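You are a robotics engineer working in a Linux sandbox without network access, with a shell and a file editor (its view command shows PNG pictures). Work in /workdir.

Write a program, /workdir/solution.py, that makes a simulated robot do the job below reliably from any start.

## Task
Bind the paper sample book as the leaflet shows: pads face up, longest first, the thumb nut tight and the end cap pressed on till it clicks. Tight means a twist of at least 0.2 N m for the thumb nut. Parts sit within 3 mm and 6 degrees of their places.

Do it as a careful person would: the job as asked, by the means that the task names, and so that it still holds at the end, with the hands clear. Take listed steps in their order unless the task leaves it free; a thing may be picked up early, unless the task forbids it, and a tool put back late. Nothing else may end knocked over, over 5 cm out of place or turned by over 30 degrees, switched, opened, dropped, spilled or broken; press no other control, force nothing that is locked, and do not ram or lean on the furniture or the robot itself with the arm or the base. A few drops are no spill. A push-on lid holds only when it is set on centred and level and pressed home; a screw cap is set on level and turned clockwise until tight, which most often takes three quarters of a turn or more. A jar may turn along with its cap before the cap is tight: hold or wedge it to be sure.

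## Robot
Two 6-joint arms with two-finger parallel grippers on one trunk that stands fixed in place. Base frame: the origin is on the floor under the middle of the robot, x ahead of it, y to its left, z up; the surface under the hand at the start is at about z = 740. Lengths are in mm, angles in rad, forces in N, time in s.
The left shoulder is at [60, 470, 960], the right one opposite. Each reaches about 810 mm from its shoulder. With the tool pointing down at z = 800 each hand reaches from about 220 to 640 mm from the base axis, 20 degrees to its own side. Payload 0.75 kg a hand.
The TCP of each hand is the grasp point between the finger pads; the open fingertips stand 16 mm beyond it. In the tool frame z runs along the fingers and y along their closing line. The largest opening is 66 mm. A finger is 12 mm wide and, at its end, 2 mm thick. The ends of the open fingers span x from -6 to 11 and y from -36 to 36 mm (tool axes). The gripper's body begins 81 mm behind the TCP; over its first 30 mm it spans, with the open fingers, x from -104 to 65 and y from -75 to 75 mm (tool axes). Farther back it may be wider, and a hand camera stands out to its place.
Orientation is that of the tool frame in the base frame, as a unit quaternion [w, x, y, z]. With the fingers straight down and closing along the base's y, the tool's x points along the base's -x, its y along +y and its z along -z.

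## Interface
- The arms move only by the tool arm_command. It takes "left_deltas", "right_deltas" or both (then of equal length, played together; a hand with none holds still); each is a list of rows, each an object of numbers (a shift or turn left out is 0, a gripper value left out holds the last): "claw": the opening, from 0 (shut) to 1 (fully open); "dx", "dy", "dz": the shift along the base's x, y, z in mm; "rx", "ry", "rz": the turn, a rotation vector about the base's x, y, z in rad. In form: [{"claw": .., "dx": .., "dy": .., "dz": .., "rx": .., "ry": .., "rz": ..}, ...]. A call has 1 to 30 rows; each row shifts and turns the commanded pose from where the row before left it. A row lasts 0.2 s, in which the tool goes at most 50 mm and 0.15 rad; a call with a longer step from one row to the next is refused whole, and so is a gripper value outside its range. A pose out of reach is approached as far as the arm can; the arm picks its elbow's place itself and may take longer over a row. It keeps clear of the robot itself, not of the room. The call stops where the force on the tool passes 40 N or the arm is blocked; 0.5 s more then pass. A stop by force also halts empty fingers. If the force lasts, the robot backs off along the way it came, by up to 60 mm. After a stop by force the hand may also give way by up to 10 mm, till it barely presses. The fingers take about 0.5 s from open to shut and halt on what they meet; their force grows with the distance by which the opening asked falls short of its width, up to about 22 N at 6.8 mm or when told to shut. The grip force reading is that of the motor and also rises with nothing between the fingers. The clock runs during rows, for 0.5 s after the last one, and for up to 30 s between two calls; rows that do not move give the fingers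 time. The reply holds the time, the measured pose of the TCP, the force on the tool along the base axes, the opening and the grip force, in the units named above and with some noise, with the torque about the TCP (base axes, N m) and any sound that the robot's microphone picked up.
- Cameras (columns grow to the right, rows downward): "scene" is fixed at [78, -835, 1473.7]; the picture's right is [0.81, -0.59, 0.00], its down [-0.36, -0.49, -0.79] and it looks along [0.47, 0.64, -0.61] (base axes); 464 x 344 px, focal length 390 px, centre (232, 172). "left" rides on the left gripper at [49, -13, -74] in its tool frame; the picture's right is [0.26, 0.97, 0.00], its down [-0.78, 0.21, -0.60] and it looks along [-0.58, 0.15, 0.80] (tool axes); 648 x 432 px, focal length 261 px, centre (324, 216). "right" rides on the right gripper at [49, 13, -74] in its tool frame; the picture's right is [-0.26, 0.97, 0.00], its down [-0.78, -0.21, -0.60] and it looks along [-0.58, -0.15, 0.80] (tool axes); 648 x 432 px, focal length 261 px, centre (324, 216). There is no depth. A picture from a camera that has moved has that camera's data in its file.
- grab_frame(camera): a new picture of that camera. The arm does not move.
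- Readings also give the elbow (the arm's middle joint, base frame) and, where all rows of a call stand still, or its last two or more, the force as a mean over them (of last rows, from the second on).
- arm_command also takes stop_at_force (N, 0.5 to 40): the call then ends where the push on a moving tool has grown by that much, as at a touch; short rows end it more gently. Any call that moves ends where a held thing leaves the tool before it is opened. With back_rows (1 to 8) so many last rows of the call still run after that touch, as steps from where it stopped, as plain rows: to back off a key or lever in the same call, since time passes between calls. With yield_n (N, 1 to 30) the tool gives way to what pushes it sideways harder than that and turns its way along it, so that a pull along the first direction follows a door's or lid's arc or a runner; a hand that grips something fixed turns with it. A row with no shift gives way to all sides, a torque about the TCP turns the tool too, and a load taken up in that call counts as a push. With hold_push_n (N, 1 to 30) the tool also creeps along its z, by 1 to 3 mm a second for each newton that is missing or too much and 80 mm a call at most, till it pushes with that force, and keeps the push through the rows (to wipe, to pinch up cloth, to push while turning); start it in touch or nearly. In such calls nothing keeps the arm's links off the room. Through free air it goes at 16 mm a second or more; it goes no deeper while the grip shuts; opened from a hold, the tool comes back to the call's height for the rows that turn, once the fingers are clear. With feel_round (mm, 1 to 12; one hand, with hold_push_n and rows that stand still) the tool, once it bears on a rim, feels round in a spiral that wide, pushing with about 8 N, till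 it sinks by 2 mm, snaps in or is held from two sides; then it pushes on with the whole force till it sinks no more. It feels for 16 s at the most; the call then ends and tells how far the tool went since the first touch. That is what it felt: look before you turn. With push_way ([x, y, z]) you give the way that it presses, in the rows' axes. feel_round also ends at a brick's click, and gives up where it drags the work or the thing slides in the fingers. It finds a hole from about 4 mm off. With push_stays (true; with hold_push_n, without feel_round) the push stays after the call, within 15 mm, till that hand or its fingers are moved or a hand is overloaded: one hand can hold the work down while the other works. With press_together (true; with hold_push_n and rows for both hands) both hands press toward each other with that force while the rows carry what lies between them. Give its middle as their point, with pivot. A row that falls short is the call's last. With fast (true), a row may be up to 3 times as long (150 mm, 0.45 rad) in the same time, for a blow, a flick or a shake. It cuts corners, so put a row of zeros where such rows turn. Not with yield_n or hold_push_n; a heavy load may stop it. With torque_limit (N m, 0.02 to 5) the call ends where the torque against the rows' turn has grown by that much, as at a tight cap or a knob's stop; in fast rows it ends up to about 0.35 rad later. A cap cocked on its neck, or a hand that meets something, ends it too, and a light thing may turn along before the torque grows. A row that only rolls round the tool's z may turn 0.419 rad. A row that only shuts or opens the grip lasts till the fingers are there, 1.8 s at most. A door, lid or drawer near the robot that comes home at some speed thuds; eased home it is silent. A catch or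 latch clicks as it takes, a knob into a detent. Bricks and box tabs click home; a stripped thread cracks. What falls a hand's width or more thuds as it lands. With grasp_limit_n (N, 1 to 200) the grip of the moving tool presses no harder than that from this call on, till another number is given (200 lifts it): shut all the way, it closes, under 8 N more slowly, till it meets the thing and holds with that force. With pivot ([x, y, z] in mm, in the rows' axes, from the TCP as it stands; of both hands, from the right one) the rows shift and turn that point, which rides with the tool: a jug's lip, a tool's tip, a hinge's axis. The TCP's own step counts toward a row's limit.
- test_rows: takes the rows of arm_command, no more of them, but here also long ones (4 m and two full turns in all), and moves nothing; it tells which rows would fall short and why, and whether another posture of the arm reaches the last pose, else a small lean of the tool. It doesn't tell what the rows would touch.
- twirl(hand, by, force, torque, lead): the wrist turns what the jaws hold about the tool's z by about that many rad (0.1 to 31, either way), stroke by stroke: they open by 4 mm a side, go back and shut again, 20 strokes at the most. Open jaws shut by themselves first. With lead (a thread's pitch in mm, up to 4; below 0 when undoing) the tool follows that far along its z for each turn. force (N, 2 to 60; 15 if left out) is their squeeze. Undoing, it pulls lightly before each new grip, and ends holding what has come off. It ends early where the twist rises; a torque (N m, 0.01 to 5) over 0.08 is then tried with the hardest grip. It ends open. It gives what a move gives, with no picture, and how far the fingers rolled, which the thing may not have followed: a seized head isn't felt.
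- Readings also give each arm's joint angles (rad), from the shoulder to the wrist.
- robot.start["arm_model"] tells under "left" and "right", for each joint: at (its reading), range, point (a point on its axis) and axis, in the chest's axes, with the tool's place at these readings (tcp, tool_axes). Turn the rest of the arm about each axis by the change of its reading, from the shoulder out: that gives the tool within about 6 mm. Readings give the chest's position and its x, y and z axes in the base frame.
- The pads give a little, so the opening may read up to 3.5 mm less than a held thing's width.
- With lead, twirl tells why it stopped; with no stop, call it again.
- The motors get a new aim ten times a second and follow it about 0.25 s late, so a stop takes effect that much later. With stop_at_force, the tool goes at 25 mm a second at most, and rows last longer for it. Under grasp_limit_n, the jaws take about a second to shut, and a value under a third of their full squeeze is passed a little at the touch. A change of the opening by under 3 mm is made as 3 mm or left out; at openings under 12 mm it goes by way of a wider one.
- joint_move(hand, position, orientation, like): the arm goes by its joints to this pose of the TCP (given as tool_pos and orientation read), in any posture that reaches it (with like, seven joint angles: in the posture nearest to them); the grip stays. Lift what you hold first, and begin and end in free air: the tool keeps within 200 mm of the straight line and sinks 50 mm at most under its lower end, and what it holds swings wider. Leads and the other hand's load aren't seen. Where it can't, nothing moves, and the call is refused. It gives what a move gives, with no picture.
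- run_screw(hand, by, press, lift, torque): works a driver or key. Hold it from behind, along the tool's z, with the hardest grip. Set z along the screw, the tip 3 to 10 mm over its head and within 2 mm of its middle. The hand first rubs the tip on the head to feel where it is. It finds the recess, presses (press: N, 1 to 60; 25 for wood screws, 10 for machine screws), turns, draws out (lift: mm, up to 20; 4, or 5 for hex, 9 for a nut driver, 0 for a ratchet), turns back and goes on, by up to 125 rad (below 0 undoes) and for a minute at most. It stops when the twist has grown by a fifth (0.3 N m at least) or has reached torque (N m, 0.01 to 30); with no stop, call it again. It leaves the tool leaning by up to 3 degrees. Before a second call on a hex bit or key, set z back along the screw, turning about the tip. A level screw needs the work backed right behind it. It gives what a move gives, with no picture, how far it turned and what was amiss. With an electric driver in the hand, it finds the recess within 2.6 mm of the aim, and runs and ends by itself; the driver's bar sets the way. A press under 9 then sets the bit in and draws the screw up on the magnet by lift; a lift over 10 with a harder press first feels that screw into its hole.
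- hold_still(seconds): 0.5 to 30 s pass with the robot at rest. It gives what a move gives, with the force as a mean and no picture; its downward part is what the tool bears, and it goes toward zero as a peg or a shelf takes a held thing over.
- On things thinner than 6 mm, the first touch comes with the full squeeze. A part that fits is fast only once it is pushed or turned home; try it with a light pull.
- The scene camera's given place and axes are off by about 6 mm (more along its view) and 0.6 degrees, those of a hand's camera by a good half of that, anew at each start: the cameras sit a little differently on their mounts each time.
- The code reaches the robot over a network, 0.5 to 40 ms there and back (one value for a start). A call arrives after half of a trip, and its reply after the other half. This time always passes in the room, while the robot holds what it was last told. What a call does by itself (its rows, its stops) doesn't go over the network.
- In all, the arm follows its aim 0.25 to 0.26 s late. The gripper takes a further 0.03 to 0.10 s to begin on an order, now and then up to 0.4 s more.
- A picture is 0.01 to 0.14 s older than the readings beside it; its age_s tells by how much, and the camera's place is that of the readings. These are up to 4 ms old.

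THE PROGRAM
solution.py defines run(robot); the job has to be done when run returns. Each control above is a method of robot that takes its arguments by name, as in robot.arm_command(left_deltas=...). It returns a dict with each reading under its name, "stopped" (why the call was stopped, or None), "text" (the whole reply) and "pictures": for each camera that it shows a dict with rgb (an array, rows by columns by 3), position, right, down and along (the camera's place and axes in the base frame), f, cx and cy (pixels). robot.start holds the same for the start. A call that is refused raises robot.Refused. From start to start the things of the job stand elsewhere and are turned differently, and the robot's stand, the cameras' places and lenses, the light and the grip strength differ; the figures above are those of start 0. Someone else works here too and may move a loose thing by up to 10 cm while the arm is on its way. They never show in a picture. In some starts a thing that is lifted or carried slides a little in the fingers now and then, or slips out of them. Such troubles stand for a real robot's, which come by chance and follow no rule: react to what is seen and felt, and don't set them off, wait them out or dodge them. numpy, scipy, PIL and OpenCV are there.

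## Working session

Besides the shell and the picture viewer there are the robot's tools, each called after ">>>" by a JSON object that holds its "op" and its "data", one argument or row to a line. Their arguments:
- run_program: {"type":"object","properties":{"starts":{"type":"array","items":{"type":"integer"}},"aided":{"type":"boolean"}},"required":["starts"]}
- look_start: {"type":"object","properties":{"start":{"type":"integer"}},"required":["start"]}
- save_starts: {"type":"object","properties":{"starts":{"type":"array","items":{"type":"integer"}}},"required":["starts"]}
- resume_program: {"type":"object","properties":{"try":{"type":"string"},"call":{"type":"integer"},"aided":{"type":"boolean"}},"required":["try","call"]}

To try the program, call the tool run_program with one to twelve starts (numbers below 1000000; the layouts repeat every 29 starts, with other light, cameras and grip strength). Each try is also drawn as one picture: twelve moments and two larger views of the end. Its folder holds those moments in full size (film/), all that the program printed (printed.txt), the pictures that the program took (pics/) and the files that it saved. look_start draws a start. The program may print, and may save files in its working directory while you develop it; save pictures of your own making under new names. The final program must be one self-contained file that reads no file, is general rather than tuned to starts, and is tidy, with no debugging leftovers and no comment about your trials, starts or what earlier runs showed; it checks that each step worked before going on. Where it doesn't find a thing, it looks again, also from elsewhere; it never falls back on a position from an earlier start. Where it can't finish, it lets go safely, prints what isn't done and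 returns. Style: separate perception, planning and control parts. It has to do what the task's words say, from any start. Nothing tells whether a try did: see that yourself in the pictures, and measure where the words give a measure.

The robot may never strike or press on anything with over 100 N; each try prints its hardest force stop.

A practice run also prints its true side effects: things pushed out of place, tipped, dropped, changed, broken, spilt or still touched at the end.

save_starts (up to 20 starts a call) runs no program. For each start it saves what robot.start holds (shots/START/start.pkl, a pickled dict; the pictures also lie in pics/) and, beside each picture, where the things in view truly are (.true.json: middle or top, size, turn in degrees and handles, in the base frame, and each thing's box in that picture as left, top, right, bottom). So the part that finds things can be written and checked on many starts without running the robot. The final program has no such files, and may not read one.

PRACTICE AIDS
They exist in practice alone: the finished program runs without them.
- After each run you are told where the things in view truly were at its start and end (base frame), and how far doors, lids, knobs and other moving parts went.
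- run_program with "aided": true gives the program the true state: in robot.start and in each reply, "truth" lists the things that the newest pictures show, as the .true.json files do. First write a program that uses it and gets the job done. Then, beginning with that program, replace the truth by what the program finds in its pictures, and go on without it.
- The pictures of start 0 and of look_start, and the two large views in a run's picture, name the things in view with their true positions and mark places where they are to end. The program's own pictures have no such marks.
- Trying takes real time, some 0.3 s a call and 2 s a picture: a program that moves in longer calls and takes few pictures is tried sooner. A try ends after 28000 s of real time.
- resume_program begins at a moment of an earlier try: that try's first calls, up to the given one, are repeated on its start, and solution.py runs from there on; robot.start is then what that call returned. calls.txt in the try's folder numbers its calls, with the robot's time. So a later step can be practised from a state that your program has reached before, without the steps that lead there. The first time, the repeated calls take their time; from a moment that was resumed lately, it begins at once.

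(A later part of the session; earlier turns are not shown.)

```bash
cd /workdir; cat src/p30_perception.py
```

```text
# =============================================================================
# Perception: pictures of the hand cameras, and things fitted to their edges.
# =============================================================================

# Silhouette of a finger in the tool frame (y counts outward from the jaw's face):
# start, end, outward direction and number of samples of each straight piece.
FINGER_OUTLINE = [((7.65, 2.2, 15.8), (16.6, 21.0, -28.0), (1.0, 0.0, 0.0), 24),
                  ((6.5, 0.08, 15.5), (0.0, -0.07, 15.2), (0.0, -1.0, 0.2), 6),
                  ((-2.2, 0.08, 14.5), (-22.2, 5.65, -40.56), (-1.0, 0.0, 0.0), 24)]
FINGERTIP = np.array([2.5, 0.0, 15.5])
EDGE_NOISE = 0.7  # px, with room for errors that neighbouring samples share
OUTLINE, FOOT, CREASE, HOLE = range(4)


@dataclass
class Edges:
    """Samples of a thing's edges in its own frame."""
    points: np.ndarray
    tangents: np.ndarray
    outward: np.ndarray
    kinds: np.ndarray
    solids: np.ndarray
    weights: np.ndarray

    @staticmethod
    def joined(pieces):
        def column(k, shape):
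            return np.concatenate([np.broadcast_to(p[k], (len(p[0]),) + shape) for p in pieces])
        return Edges(*(column(k, (3,) if k < 3 else ()) for k in range(6)))

    @property
    def outline(self):
        return (self.kinds <= FOOT) & ((self.solids == 0) | (self.solids == LOAD))

    def only(self, which):
        return Edges(*(column[which] for column in vars(self).values()))


def edges_of(thing, eye, focal):
    """The edges that a thing shows to an eye, which is given in the thing's frame."""
    pieces = []
    for k, solid in enumerate(thing.solids):
        normals, tangents = solid.normals, np.cross(UP, solid.normals)
        beside = solid.low[2] < eye[2] < solid.high[2]
        for z, way in ((solid.high[2], UP), (solid.low[2], -UP)):
            if k > 0 and (solid.middle - thing.body.middle) @ way < 0.0:
                continue  # this end is joined to the body
            rim = solid.rim + z * UP
            facing = ((eye - rim) * normals).sum(axis=1)
            side_pixels = (solid.high[2] - solid.low[2]) * facing * focal / ((eye - rim) ** 2).sum(axis=1)
            far, near, wide = facing <= 0, facing > 0, (side_pixels > 3.5) & (solid.bevel == 0.0)
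            shown = (eye[2] - z) * way[2] > 0.0
            if way[2] > 0.0:
                inner = ((eye - rim) * (normals + UP)).sum(axis=1) * facing > 0.0  # which edge of the bevel stands out
                rim -= solid.bevel * np.where(inner[:, None], normals, UP)
            if shown:
                pieces += [(rim[far], tangents[far], normals[far], OUTLINE, k, solid.weights[far]),
                           (rim[wide], tangents[wide], normals[wide], CREASE, k, 0.5 * solid.weights[wide])]
            else:
                kind, trust = (OUTLINE, 1.0) if beside else (FOOT, 0.2)
                pieces.append((rim[near], tangents[near], way, kind, k, trust * solid.weights[near]))
        if solid.round:
            heights = np.arange(solid.low[2] + 1.5, solid.high[2] - solid.bevel, 2.5)
            for sign in (1.0, -1.0):
                side = sign * unit(np.cross(UP, eye - solid.middle))
                flank = solid.middle * [1, 1, 0] + solid.high[1] * side + heights[:, None] * UP
                pieces.append((flank, UP, side, OUTLINE, k, min(1.0, 15.0 / len(flank))))
    ring = circle(16)
    pieces += [(thing.bore * ring + mouth, np.cross(UP, ring), -ring, HOLE, 0, 1.0) for mouth in thing.mouths(eye)]
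    edges = Edges.joined(pieces)
    lettering = thing.labelled & (edges.points[:, 0] > thing.body.high[0] - 1.0) & (edges.kinds == CREASE)
    return edges.only(~lettering & ((edges.solids == 0) | ~thing.body.hides(eye, edges.points)))


def finger_edges(opening):
    pieces = []
    for mirror in (np.array([1.0, 1.0, 1.0]), np.array([1.0, -1.0, 1.0])):
        for start, end, outward, count in FINGER_OUTLINE:
            points = np.linspace(start, end, count + 4)[2:-2] + [0.0, opening / 2, 0.0]
            pieces.append((points * mirror, unit(np.subtract(end, start)) * mirror, outward * mirror, OUTLINE, 0, 1.0))
    return Edges.joined(pieces)


class View:
    """What a hand camera at a given pose can see."""

    def __init__(self, shot, camera):
        self.camera = camera
        self.focal = shot["f"]
        self.centre = np.array([shot["cx"], shot["cy"]]) - 0.5
        self.clear = np.zeros(shot["rgb"].shape[:2], np.uint8)
        self.clear[4:-4, 4:-4] = 1

    @property
    def eye(self):
        return self.camera[:3, 3]

    def project(self, points):
        seen = carry(inverse(self.camera), points)
        return self.focal * seen[..., :2] / np.maximum(seen[..., 2:], 1.0) + self.centre

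    def cast(self, pixels, z):
        """Where the pixels' rays meet the level z."""
        rays = np.c_[(pixels - self.centre) / self.focal, np.ones(len(pixels))] @ self.camera[:3, :3].T
        return self.eye + rays * ((z - self.eye[2]) / np.minimum(rays[:, 2:], -0.02))

    def mask_fingers(self, tool, opening):
        (tip, top, _, _), _, (corner, bottom, _, _) = FINGER_OUTLINE
        outline = np.array([np.add(top, 0.55 * np.subtract(top, tip)), tip, corner, bottom]) + [0.0, opening / 2, 0.0]
        hidden = np.zeros_like(self.clear)
        for mirror in (1.0, -1.0):
            pixels = self.project(carry(tool, outline * [1.0, mirror, 1.0]))
            beyond = [pixels[-1] + [0, 500], pixels[0] + [0, 900]]
            cv2.fillPoly(hidden, [np.vstack([pixels, beyond]).round().astype(np.int32)], 1)
        self.clear &= 1 - cv2.dilate(hidden, np.ones((7, 7), np.uint8))

    def shows(self, points, others=()):
        """Which points are in the picture and not behind the fingers or other (thing, pose) pairs."""
        pixels = np.clip(self.project(points).round(), 0, np.array(self.clear.shape[::-1]) - 1).astype(int)
        shown = self.clear[pixels[:, 1], pixels[:, 0]] > 0
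        for thing, T in others:
            own = inverse(T)
            for solid in thing.solids:
                shown &= ~solid.hides(carry(own, self.eye), carry(own, points))
        return shown

    def edges(self, thing, T, screens):
        """The edges of a thing at T that are in view, and their share of its outline."""
        edges = edges_of(thing, carry(inverse(T), self.eye), self.focal)
        shown = self.shows(carry(T, edges.points), screens(T))
        return edges.only(shown), shown[edges.outline].mean()

    def normals(self, edges, T):
        """The edges' pixels, and the outward normals there."""
        at = self.project(carry(T, edges.points))
        across = unit(self.project(carry(T, edges.points + 0.2 * edges.tangents)) - at)[:, ::-1] * [1.0, -1.0]
        outward = self.project(carry(T, edges.points + 0.2 * edges.outward)) - at
        return at, across * np.sign((outward * across).sum(axis=1))[:, None]

    def sensitivity(self, points, normals, T):
        """How far edge points move along their normals in the picture as the pose T is nudged."""
        seen = carry(inverse(self.camera), points)
        depth = np.maximum(seen[:, 2:], 1.0)
        slopes = np.c_[normals, -(normals * seen[:, :2]).sum(axis=1, keepdims=True) / depth] * self.focal / depth
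        slopes = slopes @ self.camera[:3, :3].T
        return np.c_[slopes, np.cross(points - T[:3, 3], slopes)]

    def doubt(self, thing, T, screens):
        """How poorly this view would place a level thing at T, or the stand's tall post's tip, in mm."""
        edges, share = self.edges(thing, T, screens)
        centre = T @ shift(z=TALL_POST * thing.is_stand)
        J = self.sensitivity(carry(T, edges.points), self.normals(edges, T)[1], centre)
        weights = edges.weights * np.where(edges.solids > 0, 0.3, 1.0) / EDGE_NOISE ** 2
        prior = np.diag(np.array([10.0, 10.0, 2.0, 0.015, 0.015, 0.001 if thing.body.round else 0.1]) ** -2.0)
        spread = np.diag(np.linalg.inv(J.T @ (J * weights[:, None]) + prior))
        return np.sqrt(spread[:2].sum() + 0.1 * spread[2] + 30.0 ** 2 * spread[5]) + 0.5 * (1.0 - share) ** 2


class Picture(View):
    """A hand camera's picture, scaled so that the bare table reads 1 in each channel."""

    def __init__(self, shot, camera, white):
        super().__init__(shot, camera)
        self.image = cv2.GaussianBlur(shot["rgb"].astype(np.float32), (0, 0), 0.6) / white

    def balance(self):
        """Scales the picture by the table's colour in it, where enough of that shows; gives the factor."""
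        pixels = np.argwhere(self.clear[::4, ::4])[:, ::-1] * 4
        spots = self.cast(pixels, TABLE)[:, :2]
        pixels = pixels[((spots > WORK_AREA[0] + 50) & (spots < WORK_AREA[1] - 130)).all(axis=1)]
        if self.eye[2] < TABLE + 260.0 or len(pixels) < 1500:
            return np.ones(3, np.float32)
        colours = self.image[pixels[:, 1], pixels[:, 0]]
        light = colours.mean(axis=1)
        table = np.median(colours[light > 0.7 * np.percentile(light, 90)], axis=0)
        self.image /= table
        return table

    def colours(self, pixels):
        grid = pixels.reshape(len(pixels), -1, 2).astype(np.float32)
        found = cv2.remap(self.image, grid, None, cv2.INTER_LINEAR, borderMode=cv2.BORDER_REPLICATE)
        return found.reshape(pixels.shape[:-1] + (3,))

    def trace(self, edges, colours, T, reach):
        """Looks across each edge for a change of colour: normals, places along them, and which were found."""
        at, across = self.normals(edges, T)
        steps = np.arange(-reach - 2.5, reach + 2.51, 0.5)
        line = at[:, None] + steps[:, None] * across[:, None]
        along = across[:, ::-1] * [1.0, -1.0] * np.where(edges.kinds == HOLE, 0.3, 1.0)[:, None]
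        profile = sum(self.colours(line + k * along[:, None]) for k in (-1, 0, 1)) / 3
        like = np.zeros(profile.shape[:2])
        for k, colour in enumerate(colours):
            like[edges.solids == k] = colour.likeness(profile[edges.solids == k])
        change = length(profile[:, 2:] - profile[:, :-2])
        before, peak, after = change[:, 2:-4], change[:, 3:-3], change[:, 4:-2]
        inside, outside = like[:, :-8], like[:, 8:] * (edges.kinds <= FOOT)[:, None]
        steps = steps[4:-4]
        merit = (np.minimum(peak, 0.15) * ((peak >= before) & (peak > after)) * (0.05 + inside) * (1.0 - 0.7 * outside)
                 * np.exp(-0.5 * (steps / reach) ** 2))
        best = np.arange(len(at)), merit.argmax(axis=1)
        bend = np.minimum((before - 2 * peak + after)[best], -1e-6)
        offsets = steps[best[1]] + np.clip(0.25 * (before - after)[best] / bend, -0.25, 0.25)
        return across, (at * across).sum(axis=1) + offsets, (merit[best] > 0.004) & (peak[best] > 0.02)

    def align(self, edges_at, colours, guess, prior, reaches, ragged=0.0):
        """Moves a pose, of which a guess and its information are given, till its edges lie on the picture's."""
        T = guess
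        for reach in reaches:
            edges = edges_at(T)
            if len(edges.points) < 8:
                return None
            normals, places, found = self.trace(edges, colours, T, reach)
            for scale in np.maximum(0.35 + ragged, reach * np.array([0.4, 0.25, 0.15, 0.1])):
                points = carry(T, edges.points)
                misses = places - (self.project(points) * normals).sum(axis=1)
                J = self.sensitivity(points, normals, T)
                weights = found * edges.weights / (1.0 + (misses / scale) ** 2) / max(EDGE_NOISE, 2 * scale) ** 2
                information = J.T @ (J * weights[:, None])
                pull = J.T @ (weights * misses)
                step = np.linalg.solve(information + prior, pull - prior @ difference(T, guess))
                T = nudged(T, step)
        matched = found & (np.abs(misses) < np.where((edges.kinds == FOOT) | (edges.solids == LOAD), 1.9, 0.9) + ragged)
        return Sighting(T, information, pull - information @ step, edges, matched)

    def fit(self, thing, guess, spread, screens, axes=np.eye(3)):
        """Fits a thing within a spread, in the given axes, of a guess; screens gives what may hide it at a pose."""
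        slack = 1.5 * min(12.0, max(spread[:3])) + 0.4 * max(spread[3:]) * thing.size[0] * (not thing.body.round)
        scale = self.focal / length(guess[:3, 3] - self.eye)
        reach, ragged = np.clip(slack * scale, 3.0, 18.0), thing.body.knurl * scale
        reaches = [r for r in (reach, reach / 2, reach / 4) if r >= 3.0] + [2.0 + ragged] * 2
        colours = [solid.colour for solid in thing.solids]
        root = np.kron(np.eye(2), axes) / spread
        sighting = self.align(lambda T: self.edges(thing, T, screens)[0], colours, guess, root @ root.T, reaches, ragged)
        return sighting and self.judge(thing, sighting, screens)

    def judge(self, thing, sighting, screens):
        """Rates a fit by its outline, its colour, and its holes or posts."""
        body, edges, T = thing.body, sighting.edges, sighting.pose
        others, eye = screens(T), carry(inverse(T), self.eye)
        face = carry(T, thing.face(eye))
        face = face[np.all([self.shows(face + 2.5 * way, others) for way in circle(4)], axis=0)]
        if edges.outline.sum() < 8 or len(face) < 3 * (not thing.is_stand):
            return None
        fill = body.colour.likeness(self.colours(self.project(face)), 0.055).mean() if len(face) > 2 else 1.0
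        rim = edges.only(edges.outline & (edges.solids == 0))
        around = carry(T, rim.points) + 5.0 * self.normals(rim, T)[1] @ self.camera[:3, :2].T
        around = around[self.shows(around, others)]
        sighting.spill = body.colour.likeness(self.colours(self.project(around))).mean() if len(around) > 2 else 0.0
        sighting.share = self.edges(thing, T, screens)[1]
        matched, ends = sighting.matched[edges.outline], np.abs(edges.tangents[edges.outline, 1]) > 0.5
        sides = [matched[side].mean() for side in (ends, ~ends) if side.sum() >= 6 and not body.round]
        sighting.score = (matched.mean() + min(sides, default=matched.mean())) / 2 * min(1.0, fill / 0.8)
        marks = [sighting.matched[edges.solids > 0].mean()] if thing.is_stand and (edges.solids > 0).sum() >= 10 else []
        for mouth in thing.mouths(eye):
            spots = carry(T, np.vstack([1.5 * circle(4), 6.0 * circle(8)]) + mouth)
            if self.shows(spots[:4], others).all():
                colours = np.log(self.colours(self.project(spots)) + 0.03)
                marks.append(min(1.0, np.median(length(colours[:4] - np.median(colours[4:], axis=0))) / 0.6))
        sighting.marks = (sighting.score * (1.0 - sighting.spill)) ** 3 if thing.blind else min(marks, default=0.5 * body.round)
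        sighting.side = self.side_check(thing, T, others) if thing.emblem else 0
        return sighting

    def side_check(self, thing, T, others):
        """Whether the face in view is the one that a thing at T shows: 1 if so, -1 if not, 0 if that can't be told."""
        emblem, body = thing.emblem, thing.body
        steep = unit(carry(inverse(T), self.eye) - body.middle)[2]
        rows = carry(T, emblem.rows + (body.high if steep > 0.0 else body.low)[2] * UP)
        rows = rows[self.shows(rows.reshape(-1, 3), others).reshape(len(rows), -1).all(axis=1)]
        if abs(steep) < 0.55 or len(rows) < len(emblem.rows) / 2:
            return 0
        light = np.log(self.colours(self.project(rows)).mean(axis=-1) + 0.03).mean(axis=-1)
        marked = np.abs(light @ [1.0, -2.0, 1.0]).max() > emblem.least
        return 1 if marked == ((steep > 0.0) == emblem.on_top) else -1

    def guesses(self, thing, body, purity):
        """Rough poses for a thing, from the patches that have the colour of one of its solids."""
        size = body.high - body.low
        z = TABLE + BASE if thing.is_stand else TABLE if body.round else (TABLE + REST) / 2
        mask = ((body.colour.likeness(cv2.blur(self.image, (3, 3))) > purity) & self.clear).astype(np.uint8)
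        mask = cv2.morphologyEx(mask, cv2.MORPH_OPEN, np.ones((3, 3), np.uint8))
        for contour in cv2.findContours(mask, cv2.RETR_EXTERNAL, cv2.CHAIN_APPROX_NONE)[0]:
            spots = self.cast(contour[:, 0], z + body.low[2] + 0.7 * size[2])[:, :2].astype(np.float32)
            centre, sides, angle = cv2.minAreaRect(spots)
            filled = cv2.contourArea(cv2.convexHull(spots)) / size[:2].prod()
            if not (0.22 < filled < 2.5 and (WORK_AREA[0] < centre).all() and (centre < WORK_AREA[1]).all()):
                continue
            for quarter in range(1 if body.round else 4):
                slack = size[:2] - (sides[::-1] if quarter % 2 else sides)
                if (slack < -10.0 - 0.25 * size[:2] - body.round * size[2]).any():
                    continue
                middle = level(*centre, z, np.radians(angle) + quarter * np.pi / 2)
                for dx, dy in product(*([0.0] if gap < 12.0 else [-gap / 2, gap / 2] for gap in slack)):
                    yield middle @ shift(dx - body.middle[0], dy)

    def search(self, thing, screens, share, fallen):
        """The best sure sighting of a thing, with that share of it in view, anywhere in the picture."""
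        stances = thing.stances() if fallen else [np.eye(4)]
        spread = [14.0, 14.0, 20.0] + [0.2 if fallen or thing is PLATE else 0.05] * 2 + [0.08]
        if fallen and thing.body.round:
            spread = [6.0, 6.0, 8.0, 0.02, 0.02, 0.2]
        for purity, body in product((0.5, 0.9, 0.2), thing.solids[:1] + thing.solids[LOAD:]):
            sure = []
            for guess in (place @ stance for place in self.guesses(thing, body, purity) for stance in stances):
                if self.edges(thing, guess, screens)[1] > share - 0.15:
                    sighting = self.fit(thing, guess, spread, screens)
                    if sighting and sighting.sure and sighting.share > share and abs(sighting.pose[2, 3] - guess[2, 3]) < 45.0:
                        sure.append(sighting)
            if sure:
                return max(sure, key=lambda sighting: sighting.merit)
        return None

    def rails(self):
        """Points on the wooden rests in the picture."""
        wood = cv2.erode(((WOOD.likeness(cv2.blur(self.image, (3, 3))) > 0.5) & self.clear).astype(np.uint8), None)
        spots = self.cast(np.argwhere(wood[::2, ::2])[:, ::-1] * 2, REST - 1.0)
        return np.unique(np.round(spots / 3.0) * 3.0, axis=0) * [1, 1, 0] + REST * UP

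    def fit_fingers(self, tool, opening):
        edges = finger_edges(opening)
        return self.align(lambda T: edges.only(self.shows(carry(T, edges.points))), [BLACK], tool,
                          np.diag(np.repeat([3.0, 0.006], 3) ** -2.0), (45, 30, 15, 8, 4, 2, 2))


@dataclass
class Sighting:
    pose: np.ndarray
    information: np.ndarray  # what the edges alone tell about the pose
    pull: np.ndarray  # which way they would move it still
    edges: Edges
    matched: np.ndarray
    share: float = 0.0  # of its outline that is in view
    score: float = 0.0  # for its outline and its colour
    spill: float = 0.0  # how much of its colour there is outside it
    marks: float = 0.0  # for its holes or posts
    side: int = 0  # for which way up it is

    @property
    def merit(self):
        merit = self.score * (0.3 + 0.7 * self.marks) * (1.0 - self.spill) * (0.5 + 0.5 * self.matched.mean())
        return merit if self.side >= 0 else 0.4 * merit

    @property
    def fair(self):
        """Good enough for a thing that was expected there."""
        return self.score > 0.55 and self.share > 0.12

    @property
    def sure(self):
        return self.score * (1.0 - self.spill) > 0.55 and self.share > 0.3 and self.marks > 0.45


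class Floor:
    """A map of where the table has been seen bare."""

    CELL = 4.0

    def __init__(self):
        xs, ys = (np.arange(a - 60.0, b, self.CELL) for a, b in WORK_AREA.T)
        self.cells = np.stack(np.broadcast_arrays(xs[:, None], ys[None], TABLE), axis=-1)
        self.bare = np.zeros(self.cells.shape[:2], np.uint8)
        self.seen_from = np.full(self.bare.shape, 620.0)

    def note(self, picture):
        distance = length(self.cells - picture.eye)
        better = picture.shows(self.cells.reshape(-1, 3)).reshape(distance.shape) & (distance < self.seen_from)
        self.bare[better] = BARE.likeness(picture.colours(picture.project(self.cells)))[better] > 0.4
        self.seen_from[better] = distance[better]

    def index(self, points):
        cell = ((points[..., :2] - self.cells[0, 0, :2]) / self.CELL).round().astype(int)
        return tuple(np.clip(cell[..., k], 0, self.bare.shape[k] - 1) for k in (0, 1))

    def room(self, points, obstacles):
        """Distance from each point to the nearest place that is not bare or holds an obstacle."""
        free = cv2.medianBlur(self.bare, 3)
        free[self.index(obstacles)] = 0
        return self.CELL * cv2.distanceTransform(free, cv2.DIST_L2, 5)[self.index(points)]
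```

```bash
cd /workdir; cat src/p40_world.py src/p45_eyes.py src/p60_control.py
```

```text
class World:
    """Where the things are and how the arms truly stand: one Kalman filter, fed with sightings.

    Each arm has the errors of Chain.corrected; the last six change as the arm moves about.
    """

    ARM_SPREAD = np.array([0.02, 0.03, 0.03, 0.05, 0.03, 0.07] + [4.0] * 3 + [0.012, 0.012, 0.0] + [2.0] * 2
                          + [0.4] * 3 + [0.002] * 3 + [0.45] * 3 + [0.003] * 3)
    UNKNOWN = np.array([60.0] * 3 + [0.6] * 3)
    MODEL_ERROR = np.array([0.1] * 3 + [0.0015] * 3)
    BLUR = 0.003  # rad by which a thing may look too big or too small, and so too near or too far

    def __init__(self, chains):
        self.nominal = chains
        self.errors = {hand: np.zeros(26) for hand in chains}
        self.mounts = {}
        self.postures = {}
        self.poses = {}
        self.fallen = set()  # parts that may lie any way up
        self.floors = {**dict.fromkeys(PARTS, TABLE), **dict.fromkeys(SLABS[:-1], REST), STAND: TABLE + BASE}  # the likeliest
        self.slots = {hand: np.arange(26) + 26 * k for k, hand in enumerate(chains)}
        self.slots.update({thing: np.arange(6) + 26 * len(chains) + 6 * k for k, thing in enumerate(THINGS)})
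        self.P = np.diag(np.r_[np.tile(self.ARM_SPREAD, len(chains)), np.tile(self.UNKNOWN, len(THINGS))] ** 2)

    def chain(self, hand):
        return self.nominal[hand].corrected(self.errors[hand])

    def camera(self, hand):
        return self.chain(hand).tool(self.postures[hand]) @ self.mounts[hand]

    def moved(self, hand, q):
        """The arm looks from a new posture: what was learned about the last spot fades."""
        keep = np.exp(-length(q - self.postures.get(hand, q)) / 0.8 - 0.03)
        self.postures[hand] = q
        local = self.slots[hand][20:]
        self.errors[hand][20:] *= keep
        self.P[local] *= keep
        self.P[:, local] *= keep
        self.P[local, local] += (1.0 - keep ** 2) * self.ARM_SPREAD[20:] ** 2

    def put(self, thing, T, spread):
        """Starts anew with a thing at about this pose."""
        slot = self.slots[thing]
        self.poses[thing] = T
        self.P[slot], self.P[:, slot] = 0.0, 0.0
        self.P[slot, slot] = np.square(spread)

    def loosen(self, thing, spread):
        slot = self.slots[thing]
        self.P[slot, slot] += np.square(spread)

    def forget(self, thing):
        self.poses.pop(thing, None)

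    def dependence(self, hand, thing, T):
        """How the pose in which a thing appears to the camera depends on the filter's state."""
        q = self.postures[hand]
        held = inverse(self.chain(hand).tool(q)) @ T
        H = np.zeros((6, len(self.P)))
        H[:, self.slots[thing]] = np.eye(6)
        for column, step in zip(self.slots[hand], np.eye(26) * 1e-4):
            H[:, column] = -1e4 * difference(self.nominal[hand].corrected(self.errors[hand] + step).tool(q) @ held, T)
        return H

    def spread(self, hand, thing):
        H = self.dependence(hand, thing, self.poses[thing])
        return np.sqrt(np.diag(H @ self.P @ H.T))

    def correct(self, H, surprise, R, gate=np.inf):
        """A Kalman step, unless the surprise is beyond the gate."""
        S = H @ self.P @ H.T + R
        if surprise @ np.linalg.solve(S, surprise) > gate:
            return False
        gain = np.linalg.solve(S, H @ self.P).T
        step = gain @ surprise
        self.P -= gain @ H @ self.P
        self.P = (self.P + self.P.T) / 2
        for hand in self.errors:
            self.errors[hand] += step[self.slots[hand]]
        for thing in self.poses:
            self.poses[thing] = nudged(self.poses[thing], step[self.slots[thing]])
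        return True

    def observe(self, hand, thing, sighting):
        """Takes in a sighting; where it contradicts what was known, the thing has moved."""
        noise = np.linalg.inv(sighting.information + np.diag(self.UNKNOWN ** -2.0))
        R = noise + np.diag(self.MODEL_ERROR ** 2)
        H = self.dependence(hand, thing, sighting.pose)
        seen = sighting.pose
        ray = carry(seen, thing.body.middle) - self.camera(hand)[:3, 3]
        R[:3, :3] += np.outer(ray, ray) * (ray @ ray) * self.BLUR ** 2 / thing.size[:2].prod()
        if thing in self.poses and (thing.body.round or thing is PLATE):
            self.poses[thing] = thing.twin(self.poses[thing], seen)
        if thing not in self.poses or not self.correct(
                H, difference(seen, self.poses[thing]) + noise @ sighting.pull, R, 45.0):
            own = self.slots[hand]  # or else the arm is not quite as thought
            self.P[own, own] += (thing in self.poses) * (np.repeat([0.1, 0.0, 2.0], [14, 6, 6]) * self.ARM_SPREAD) ** 2
            self.put(thing, seen, self.UNKNOWN)
            self.correct(H, noise @ sighting.pull, R)
        for known in self.poses:
            self.settle(known)

    def settle(self, thing):
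        """A thing that may well lie level on the table or on a rest does so, and the stand always."""
        slot, rows = self.slots[thing], np.eye(len(self.P))
        gate = np.inf if thing is STAND else 14.0
        axis = self.poses[thing][:3, 2]
        rest = unit(axis * [1, 1, 0]) if thing.body.round and abs(axis[2]) < 0.7 else np.sign(axis[2]) * UP
        if self.P[slot[3], slot[3]] > 0.002 ** 2:
            if not self.correct(rows[slot[3:5]], np.cross(axis, rest)[:2], np.eye(2) * 0.001 ** 2, gate):
                return
        floor, unsure = self.floors[thing], thing is PLATE or thing in self.fallen
        for z, doubt in ((floor, 2.5 if unsure else np.inf), (TABLE + REST - floor, 1.0)):
            if 0.2 ** 2 < self.P[slot[2], slot[2]] < doubt ** 2:
                foot = carry(self.poses[thing], thing.hull())[:, 2].min() if rest[2] < 1.0 else self.poses[thing][2, 3]
                self.correct(rows[slot[2:3]], np.array([z - foot]), np.eye(1) * 0.15 ** 2, gate)


class Eyes:
    """Takes pictures and keeps the world up to date: loose things, held parts and bound ones."""

    def __init__(self, robot, world, arms):
        self.robot, self.world, self.arms = robot, world, arms
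        self.bound = {}  # part: its pose on the stand
        self.floor = Floor()
        self.rails = np.zeros((0, 3))  # points on the rests near the part in work
        self.shots, self.whites = {}, {}
        for hand, arm in arms.items():
            shot = self.shots[hand] = robot.start["pictures"][hand]
            white = np.percentile(shot["rgb"][:150], 70, axis=(0, 1)).astype(np.float32)
            picture = Picture(shot, from_axes([shot["right"], shot["down"], shot["along"]], shot["position"]), white)
            self.whites[hand] = [white * picture.balance()]
            world.mounts[hand] = inverse(picture.fit_fingers(arm.tool(), arm.opening).pose) @ picture.camera

    def places(self):
        """All known (thing, pose) pairs."""
        poses = dict(self.world.poses)
        if STAND in poses:
            poses.update({part: poses[STAND] @ T for part, T in self.bound.items()})
        poses.update({arm.held: arm.tool() @ arm.grip for arm in self.arms.values() if arm.held})
        return list(poses.items())

    def look_of(self, thing):
        slabs = [part for part in self.bound if part in SLABS]
        return loaded_stand(slabs[-1]) if thing is STAND and slabs else thing

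    def screens(self, thing, arm, tool=None):
        """Gives, for a pose of the thing, the things that may hide it from this arm's camera."""
        fixed = [(arm.held, (arm.tool() if tool is None else tool) @ arm.grip)] if arm.held not in (None, thing) else []
        if thing is STAND:
            return lambda T: fixed + [(part, T @ seat) for part, seat in self.bound.items()]
        fixed += [(other, T) for other, T in self.places() if other is not thing and (other is STAND or other in self.bound)]
        return lambda T: fixed

    def view(self, arm):
        view = View(self.shots[arm.hand], arm.tool() @ self.world.mounts[arm.hand])
        view.mask_fingers(arm.tool(), arm.opening)
        return view

    def picture(self, arm):
        hand = arm.hand
        arm.come_to_rest()
        shot = self.robot.grab_frame(camera=hand)["pictures"][hand]
        self.world.moved(hand, arm.q)
        white = np.median(self.whites[hand], axis=0)
        picture = Picture(shot, self.world.camera(hand), white)
        picture.mask_fingers(arm.tool(), arm.opening)
        if not arm.held:
            self.whites[hand].append(white * picture.balance())
        return picture

    def expected(self, arm, picture, thing):
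        """A fit of a thing near where it is thought to be."""
        spread = self.world.spread(arm.hand, thing) + np.array([2.0] * 3 + [0.01] * 3)
        return picture.fit(self.look_of(thing), self.world.poses[thing], np.minimum(spread, [12.0] * 3 + [0.15] * 3),
                           self.screens(thing, arm))

    def accept(self, arm, picture, thing, sighting):
        self.world.observe(arm.hand, thing, sighting)
        picture.camera = self.world.camera(arm.hand)

    def locate(self, arm, picture, thing, strict=False):
        """Looks for a loose thing, first where it was and then, if it should show there, in the whole picture."""
        look, sighting, fallen = self.look_of(thing), None, thing in self.world.fallen
        if thing in self.world.poses:
            if picture.shows(carry(self.world.poses[thing], thing.body.rim)).mean() < (0.6 if strict else 0.1):
                return False
            sighting = self.expected(arm, picture, thing)
        if fallen or not (sighting and (sighting.sure or sighting.score > 0.85)):
            elsewhere = picture.search(look, self.screens(thing, arm), 0.72 if strict and look is thing else 0.3, fallen)
            if elsewhere and thing is STAND and thing in self.world.poses:
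                turned = abs(wrap(heading(elsewhere.pose) - heading(self.world.poses[thing])))
                elsewhere = elsewhere if turned < 2.4 else None  # else its ends are mixed up
            if elsewhere and not (sighting and sighting.merit > elsewhere.merit - 0.03):
                sighting = elsewhere
        if not (sighting and (sighting.sure if strict else sighting.fair)):
            return False
        self.accept(arm, picture, thing, sighting)
        return True

    def survey(self, arm, picture, things):
        for thing in things:
            if thing not in self.bound and all(thing is not other.held for other in self.arms.values()):
                self.locate(arm, picture, thing, strict=True)

    def confirm(self, arm, picture, thing):
        """Takes in a thing where it shows about where it was; tells whether it does."""
        sighting = self.expected(arm, picture, thing)
        seen = bool(sighting and sighting.share > 0.06 and sighting.score > 0.75)
        if seen:
            self.accept(arm, picture, thing, sighting)
        return seen

    def follow_stand(self, arm, picture, pushed=(0.0, 0.0)):
        """Takes in where the stand has got to, which a part on its post may have pushed, as far as it shows."""
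        far = length(pushed)
        if far > 1.5:
            self.world.poses[STAND] = self.world.poses[STAND] @ shift(*pushed)
        self.world.loosen(STAND, [0.7, 0.7, 0.0, 0.0, 0.0, 0.01 + far / 100.0])
        self.confirm(arm, picture, STAND)

    def measure_grip(self, arm, picture):
        """Finds how the held part sits in the fingers; only a clearly better fit shows that it has slid or turned."""
        part, tool = arm.held, arm.tool()
        pivot = tool @ shift(*FINGERTIP)
        kept, slid = [0.3] * 3 + [0.005] * 3, [2.5, 0.8, 2.5, 0.015, 0.02 if part.body.round else 0.06, 0.015]
        trials = [(np.zeros(3), kept), (np.zeros(3), slid)]
        if not part.body.round:
            trials += [((0.0, pitch, 0.0), slid) for pitch in (0.2, -0.2, 0.45, -0.45, 0.75, -0.75, 1.1, -1.1)]
            trials += [(yaw * arm.grip[:3, 2], [2.5, 1.5, 2.5, 0.04, 0.06, 0.04]) for yaw in (0.06, -0.06, 0.14, -0.14)]
        best = None
        for turn, spread in trials:
            guess = pivot @ pose(rotation(turn)) @ inverse(pivot) @ tool @ arm.grip
            sighting = picture.fit(part, guess, spread, self.screens(part, arm), tool[:3, :3])
            if sighting and sighting.score > (best.score + 0.08 if best else 0.0):
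                best = sighting
            if best and best.score > (0.92 if spread is kept else 0.8):
                break
        if best and best.fair:
            arm.grip = inverse(tool) @ best.pose
        return bool(best and best.fair)

    def on_stand(self, arm, picture, part, guess, spread):
        """The pose in the stand's frame in which a part is seen near a guess, if it is."""
        stand = self.world.poses[STAND]
        sighting = picture.fit(part, stand @ guess, spread, self.screens(part, arm))
        return inverse(stand) @ sighting.pose if sighting and sighting.score > 0.45 else None


# =============================================================================
# Control: one soft arm, moved to true poses with its joints' friction made up for.
# =============================================================================

ROW_TIME = 0.2
# Per joint: how far the command lies beyond the joint at rest, and the half width of its friction band.
FRICTION = np.array([[0.0, 2.5], [-20.0, 18.0], [-5.0, 4.5], [0.0, 3.0], [-3.0, 3.5], [0.0, 3.0]]) * 1e-3
SLIP = np.array([1.5, 2.0, 3.5, 3.0, 3.5, 3.0]) * 1e-3  # how far from that a joint may come to rest


class Dropped(Exception):
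    """The held part has left the fingers."""


class Arm:
    def __init__(self, robot, hand, world):
        self.robot, self.hand, self.world = robot, hand, world
        self.nominal = world.nominal[hand]
        self.held, self.grip = None, None  # the part in the fingers and its pose in the tool frame
        self.heard = ""
        self.lag = FRICTION.copy()
        self.lag_doubt = np.array([np.diag(d) ** 2 for d in ([2, 1], [8, 4], [4, 1.5], [2, 1], [3, 1], [2, 1])]) * 1e-6
        self.read(robot.start)
        self.command = self.nominal.tool(self.q)
        self.synced = False  # whether the robot's commanded pose is known to be that
        self.swaying = False

    def read(self, reply):
        """Takes as joint angles those that best agree with both the read angles and the read tool pose."""
        w, x, y, z = reply[self.hand + "_orientation"]
        read = pose(Rotation.from_quat([x, y, z, w]).as_matrix(), reply[self.hand + "_tool_pos"])
        q = self.nominal.angles(reply[self.hand + "_joint angles"])
        weights = np.repeat([1 / 0.15, 1 / 0.0007], 3)
        A = np.vstack([self.nominal.jacobian(q) * weights[:, None], np.eye(6) / 0.0006])
        b = np.r_[difference(read, self.nominal.tool(q)) * weights, np.zeros(6)]
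        self.q = q + np.linalg.lstsq(A, b, rcond=None)[0]
        self.opening = reply[self.hand + "_grip_width"]
        self.reply = reply
        self.heard += str(reply.get("heard", ""))

    def take(self, reply, guided=False):
        """Takes in the reply to a motion, which the robot may have guided by force; tells whether it ran through."""
        self.read(reply)
        if reply["stopped"] or guided:
            self.command, self.synced = self.nominal.tool(self.q), False
        if self.held and self.opening < min(self.held.size[:2]) - 8.0:
            raise Dropped(self)
        return not reply["stopped"]

    @property
    def chain(self):
        return self.world.chain(self.hand)

    def tool(self):
        return self.chain.tool(self.q)

    def aim(self, q, way):
        return q + self.lag[:, 0] + way * self.lag[:, 1]

    def learn(self, aim, way):
        """Updates the friction model from where a free move has ended."""
        for j, doubt in enumerate(self.lag_doubt):
            doubt += np.diag([0.0005, 0.0]) ** 2
            if way[j]:
                h = np.array([1.0, way[j]])
                variance = h @ doubt @ h + SLIP[j] ** 2
                surprise = np.clip(aim[j] - self.q[j] - h @ self.lag[j], -3.0 * variance ** 0.5, 3.0 * variance ** 0.5)
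                gain = doubt @ h / variance
                self.lag[j] += gain * surprise
                doubt -= np.outer(gain, h @ doubt)
        self.lag[:, 1] = np.clip(self.lag[:, 1], 0.4 * FRICTION[:, 1], 2.0 * FRICTION[:, 1])

    def swing(self, q, splits=2):
        """Goes by the joints to a posture; this also sets the commanded pose anew."""
        way = np.where(np.abs(q - self.q) > 0.02, np.sign(q - self.q), 0.0)
        way[1] = -1.0 * way.any()  # the shoulder may end on either side of its friction: rather too high than too low
        aim = np.clip(self.aim(q, way), *self.nominal.limits.T)
        command, far = self.nominal.tool(aim), np.abs(q - self.q)[1:3].sum()
        x, y, z, w = Rotation.from_matrix(command[:3, :3]).as_quat().tolist()
        try:
            reply = self.robot.joint_move(hand=self.hand, position=command[:3, 3].tolist(), orientation=[w, x, y, z],
                                          like=self.nominal.reading(aim))
        except self.robot.Refused:
            return splits > 0 and self.swing((self.q + q) / 2, splits - 1) and self.swing(q, splits - 1)
        self.command, self.synced, self.swaying = command, True, True
        self.lag_doubt[:, 0, 0] += (0.5 * SLIP) ** 2
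        self.lag_doubt[1] += (0.015 * far) ** 2 * np.array([[1.0, -0.7], [-0.7, 1.0]])
        return self.take(reply)

    def come_to_rest(self):
        if self.swaying:
            self.swaying = False
            self.take(self.robot.hold_still(seconds=0.5))

    def relax(self, push=0.0):
        """Takes the load off the joints' friction, but for a share of it by which the shoulder pushes down."""
        self.follow([self.q], False, push * np.eye(6)[1])

    def move(self, goal, speed=80.0, free=True):
        """Moves the tool along a straight line; free tells that it should touch nothing."""
        chain, start = self.chain, self.tool()
        gap = difference(goal, start)
        count = int(max(length(gap[:3]), 200.0 * length(gap[3:])) / (speed * ROW_TIME)) + 1
        self.follow([chain.solve(blend(start, goal, (k + 1) / count))[0] for k in range(count)], free)
        return difference(self.tool(), goal)

    def turn(self, turns, speed=30.0, free=True):
        """Turns some joints and leaves the others to their friction, which is the finest way to move."""
        count = int(length(self.chain.jacobian(self.q)[:3] @ turns) / (speed * ROW_TIME)) + 1
        self.follow(list(np.linspace(self.q, self.q + turns, count + 1)[1:]), free)

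    def roll(self, angle, step=0.14, **options):
        """Turns the last joint's command on, and no other; tells whether nothing stopped it."""
        step = step if self.synced else min(step, 0.14)
        count = int(abs(angle) / step) + 1
        row = dict(zip(("rx", "ry", "rz"), (self.command[:3, 2] * angle / count).tolist()))
        self.command = self.command @ spin(2, angle)
        return self.send([row] * count + [{"dz": 0.0}], **options)

    def twist(self):
        """The torque with which what is held resists a clockwise turn."""
        return -np.dot(self.reply[self.hand + "_ft_torque"], self.nominal.tool(self.q)[:3, 2])

    def press(self, force):
        """Pushes along the fingers for a while."""
        self.send([{"dz": 0.0}] * 12, hold_push_n=force)

    def feel_round(self):
        """Feels in a small spiral for the place where what is held sinks."""
        self.send([{"dz": 0.0}] * 3, hold_push_n=8.0, feel_round=4.0, push_way=[0.0, 0.0, -1.0])

    def lower(self, drop, speed=20.0):
        """Lowers the tool by the shoulder alone."""
        self.turn(np.eye(6)[1] * -drop / self.chain.jacobian(self.q)[2, 1], speed, free=False)

    def turns_to(self, goal, point):
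        """Turns of the shoulder and the wrist that put a point of the tool, and its roll, as at a goal pose."""
        chain, q, joints = self.chain, self.q.copy(), [1, 3, 4, 5]
        for _ in range(3):
            tool, J = chain.tool(q), chain.jacobian(q)
            J[:3] += np.cross(J[3:].T, tool[:3, :3] @ point).T
            miss = np.r_[carry(goal, point) - carry(tool, point), difference(goal, tool)[5]]
            q[joints] += np.linalg.solve(J[[0, 1, 2, 5]][:, joints], miss)
        return q - self.q

    def follow(self, postures, free, sense=0.0):
        """Goes through postures, one a row; sense tells which way joints that stay are to push."""
        if not self.synced:
            self.swing(self.q, 0)
        steps = np.diff([self.q] + postures, axis=0)
        ways = np.where(np.abs(steps) > 3e-4 / len(steps), np.sign(steps), sense)
        aims = [self.aim(self.q, 0.8 * ways[0])] + [self.aim(q, way) for q, way in zip(postures, ways)]
        rows = []
        for aim in aims:
            command = self.nominal.tool(aim)
            step = difference(command, self.command)
            parts = int(max(length(step[:3]) / 49.0, length(step[3:]) / 0.148)) + 1
            rows += [dict(zip(("dx", "dy", "dz", "rx", "ry", "rz"), (step / parts).tolist()))] * parts
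            self.command = command
        ended = self.send(rows + [{"dz": 0.0}])
        if ended and free and self.synced and self.nominal.solve(self.command)[1] > 20.0:
            self.learn(aims[-1], ways[-1])

    def send(self, rows, **options):
        """Plays rows; tells whether all of them ran."""
        self.swaying = False
        return all(self.take(self.robot.arm_command(**{self.hand + "_deltas": rows[first:first + 30]}, **options),
                             "hold_push_n" in options) for first in range(0, len(rows), 30))

    def set_opening(self, opening):
        for _ in range(2):  # fingertips that rub on something may halt the call, which then eases the arm
            if self.send([{"claw": float(np.clip(opening / FULL_OPENING, 0.0, 1.0))}]):
                break
```

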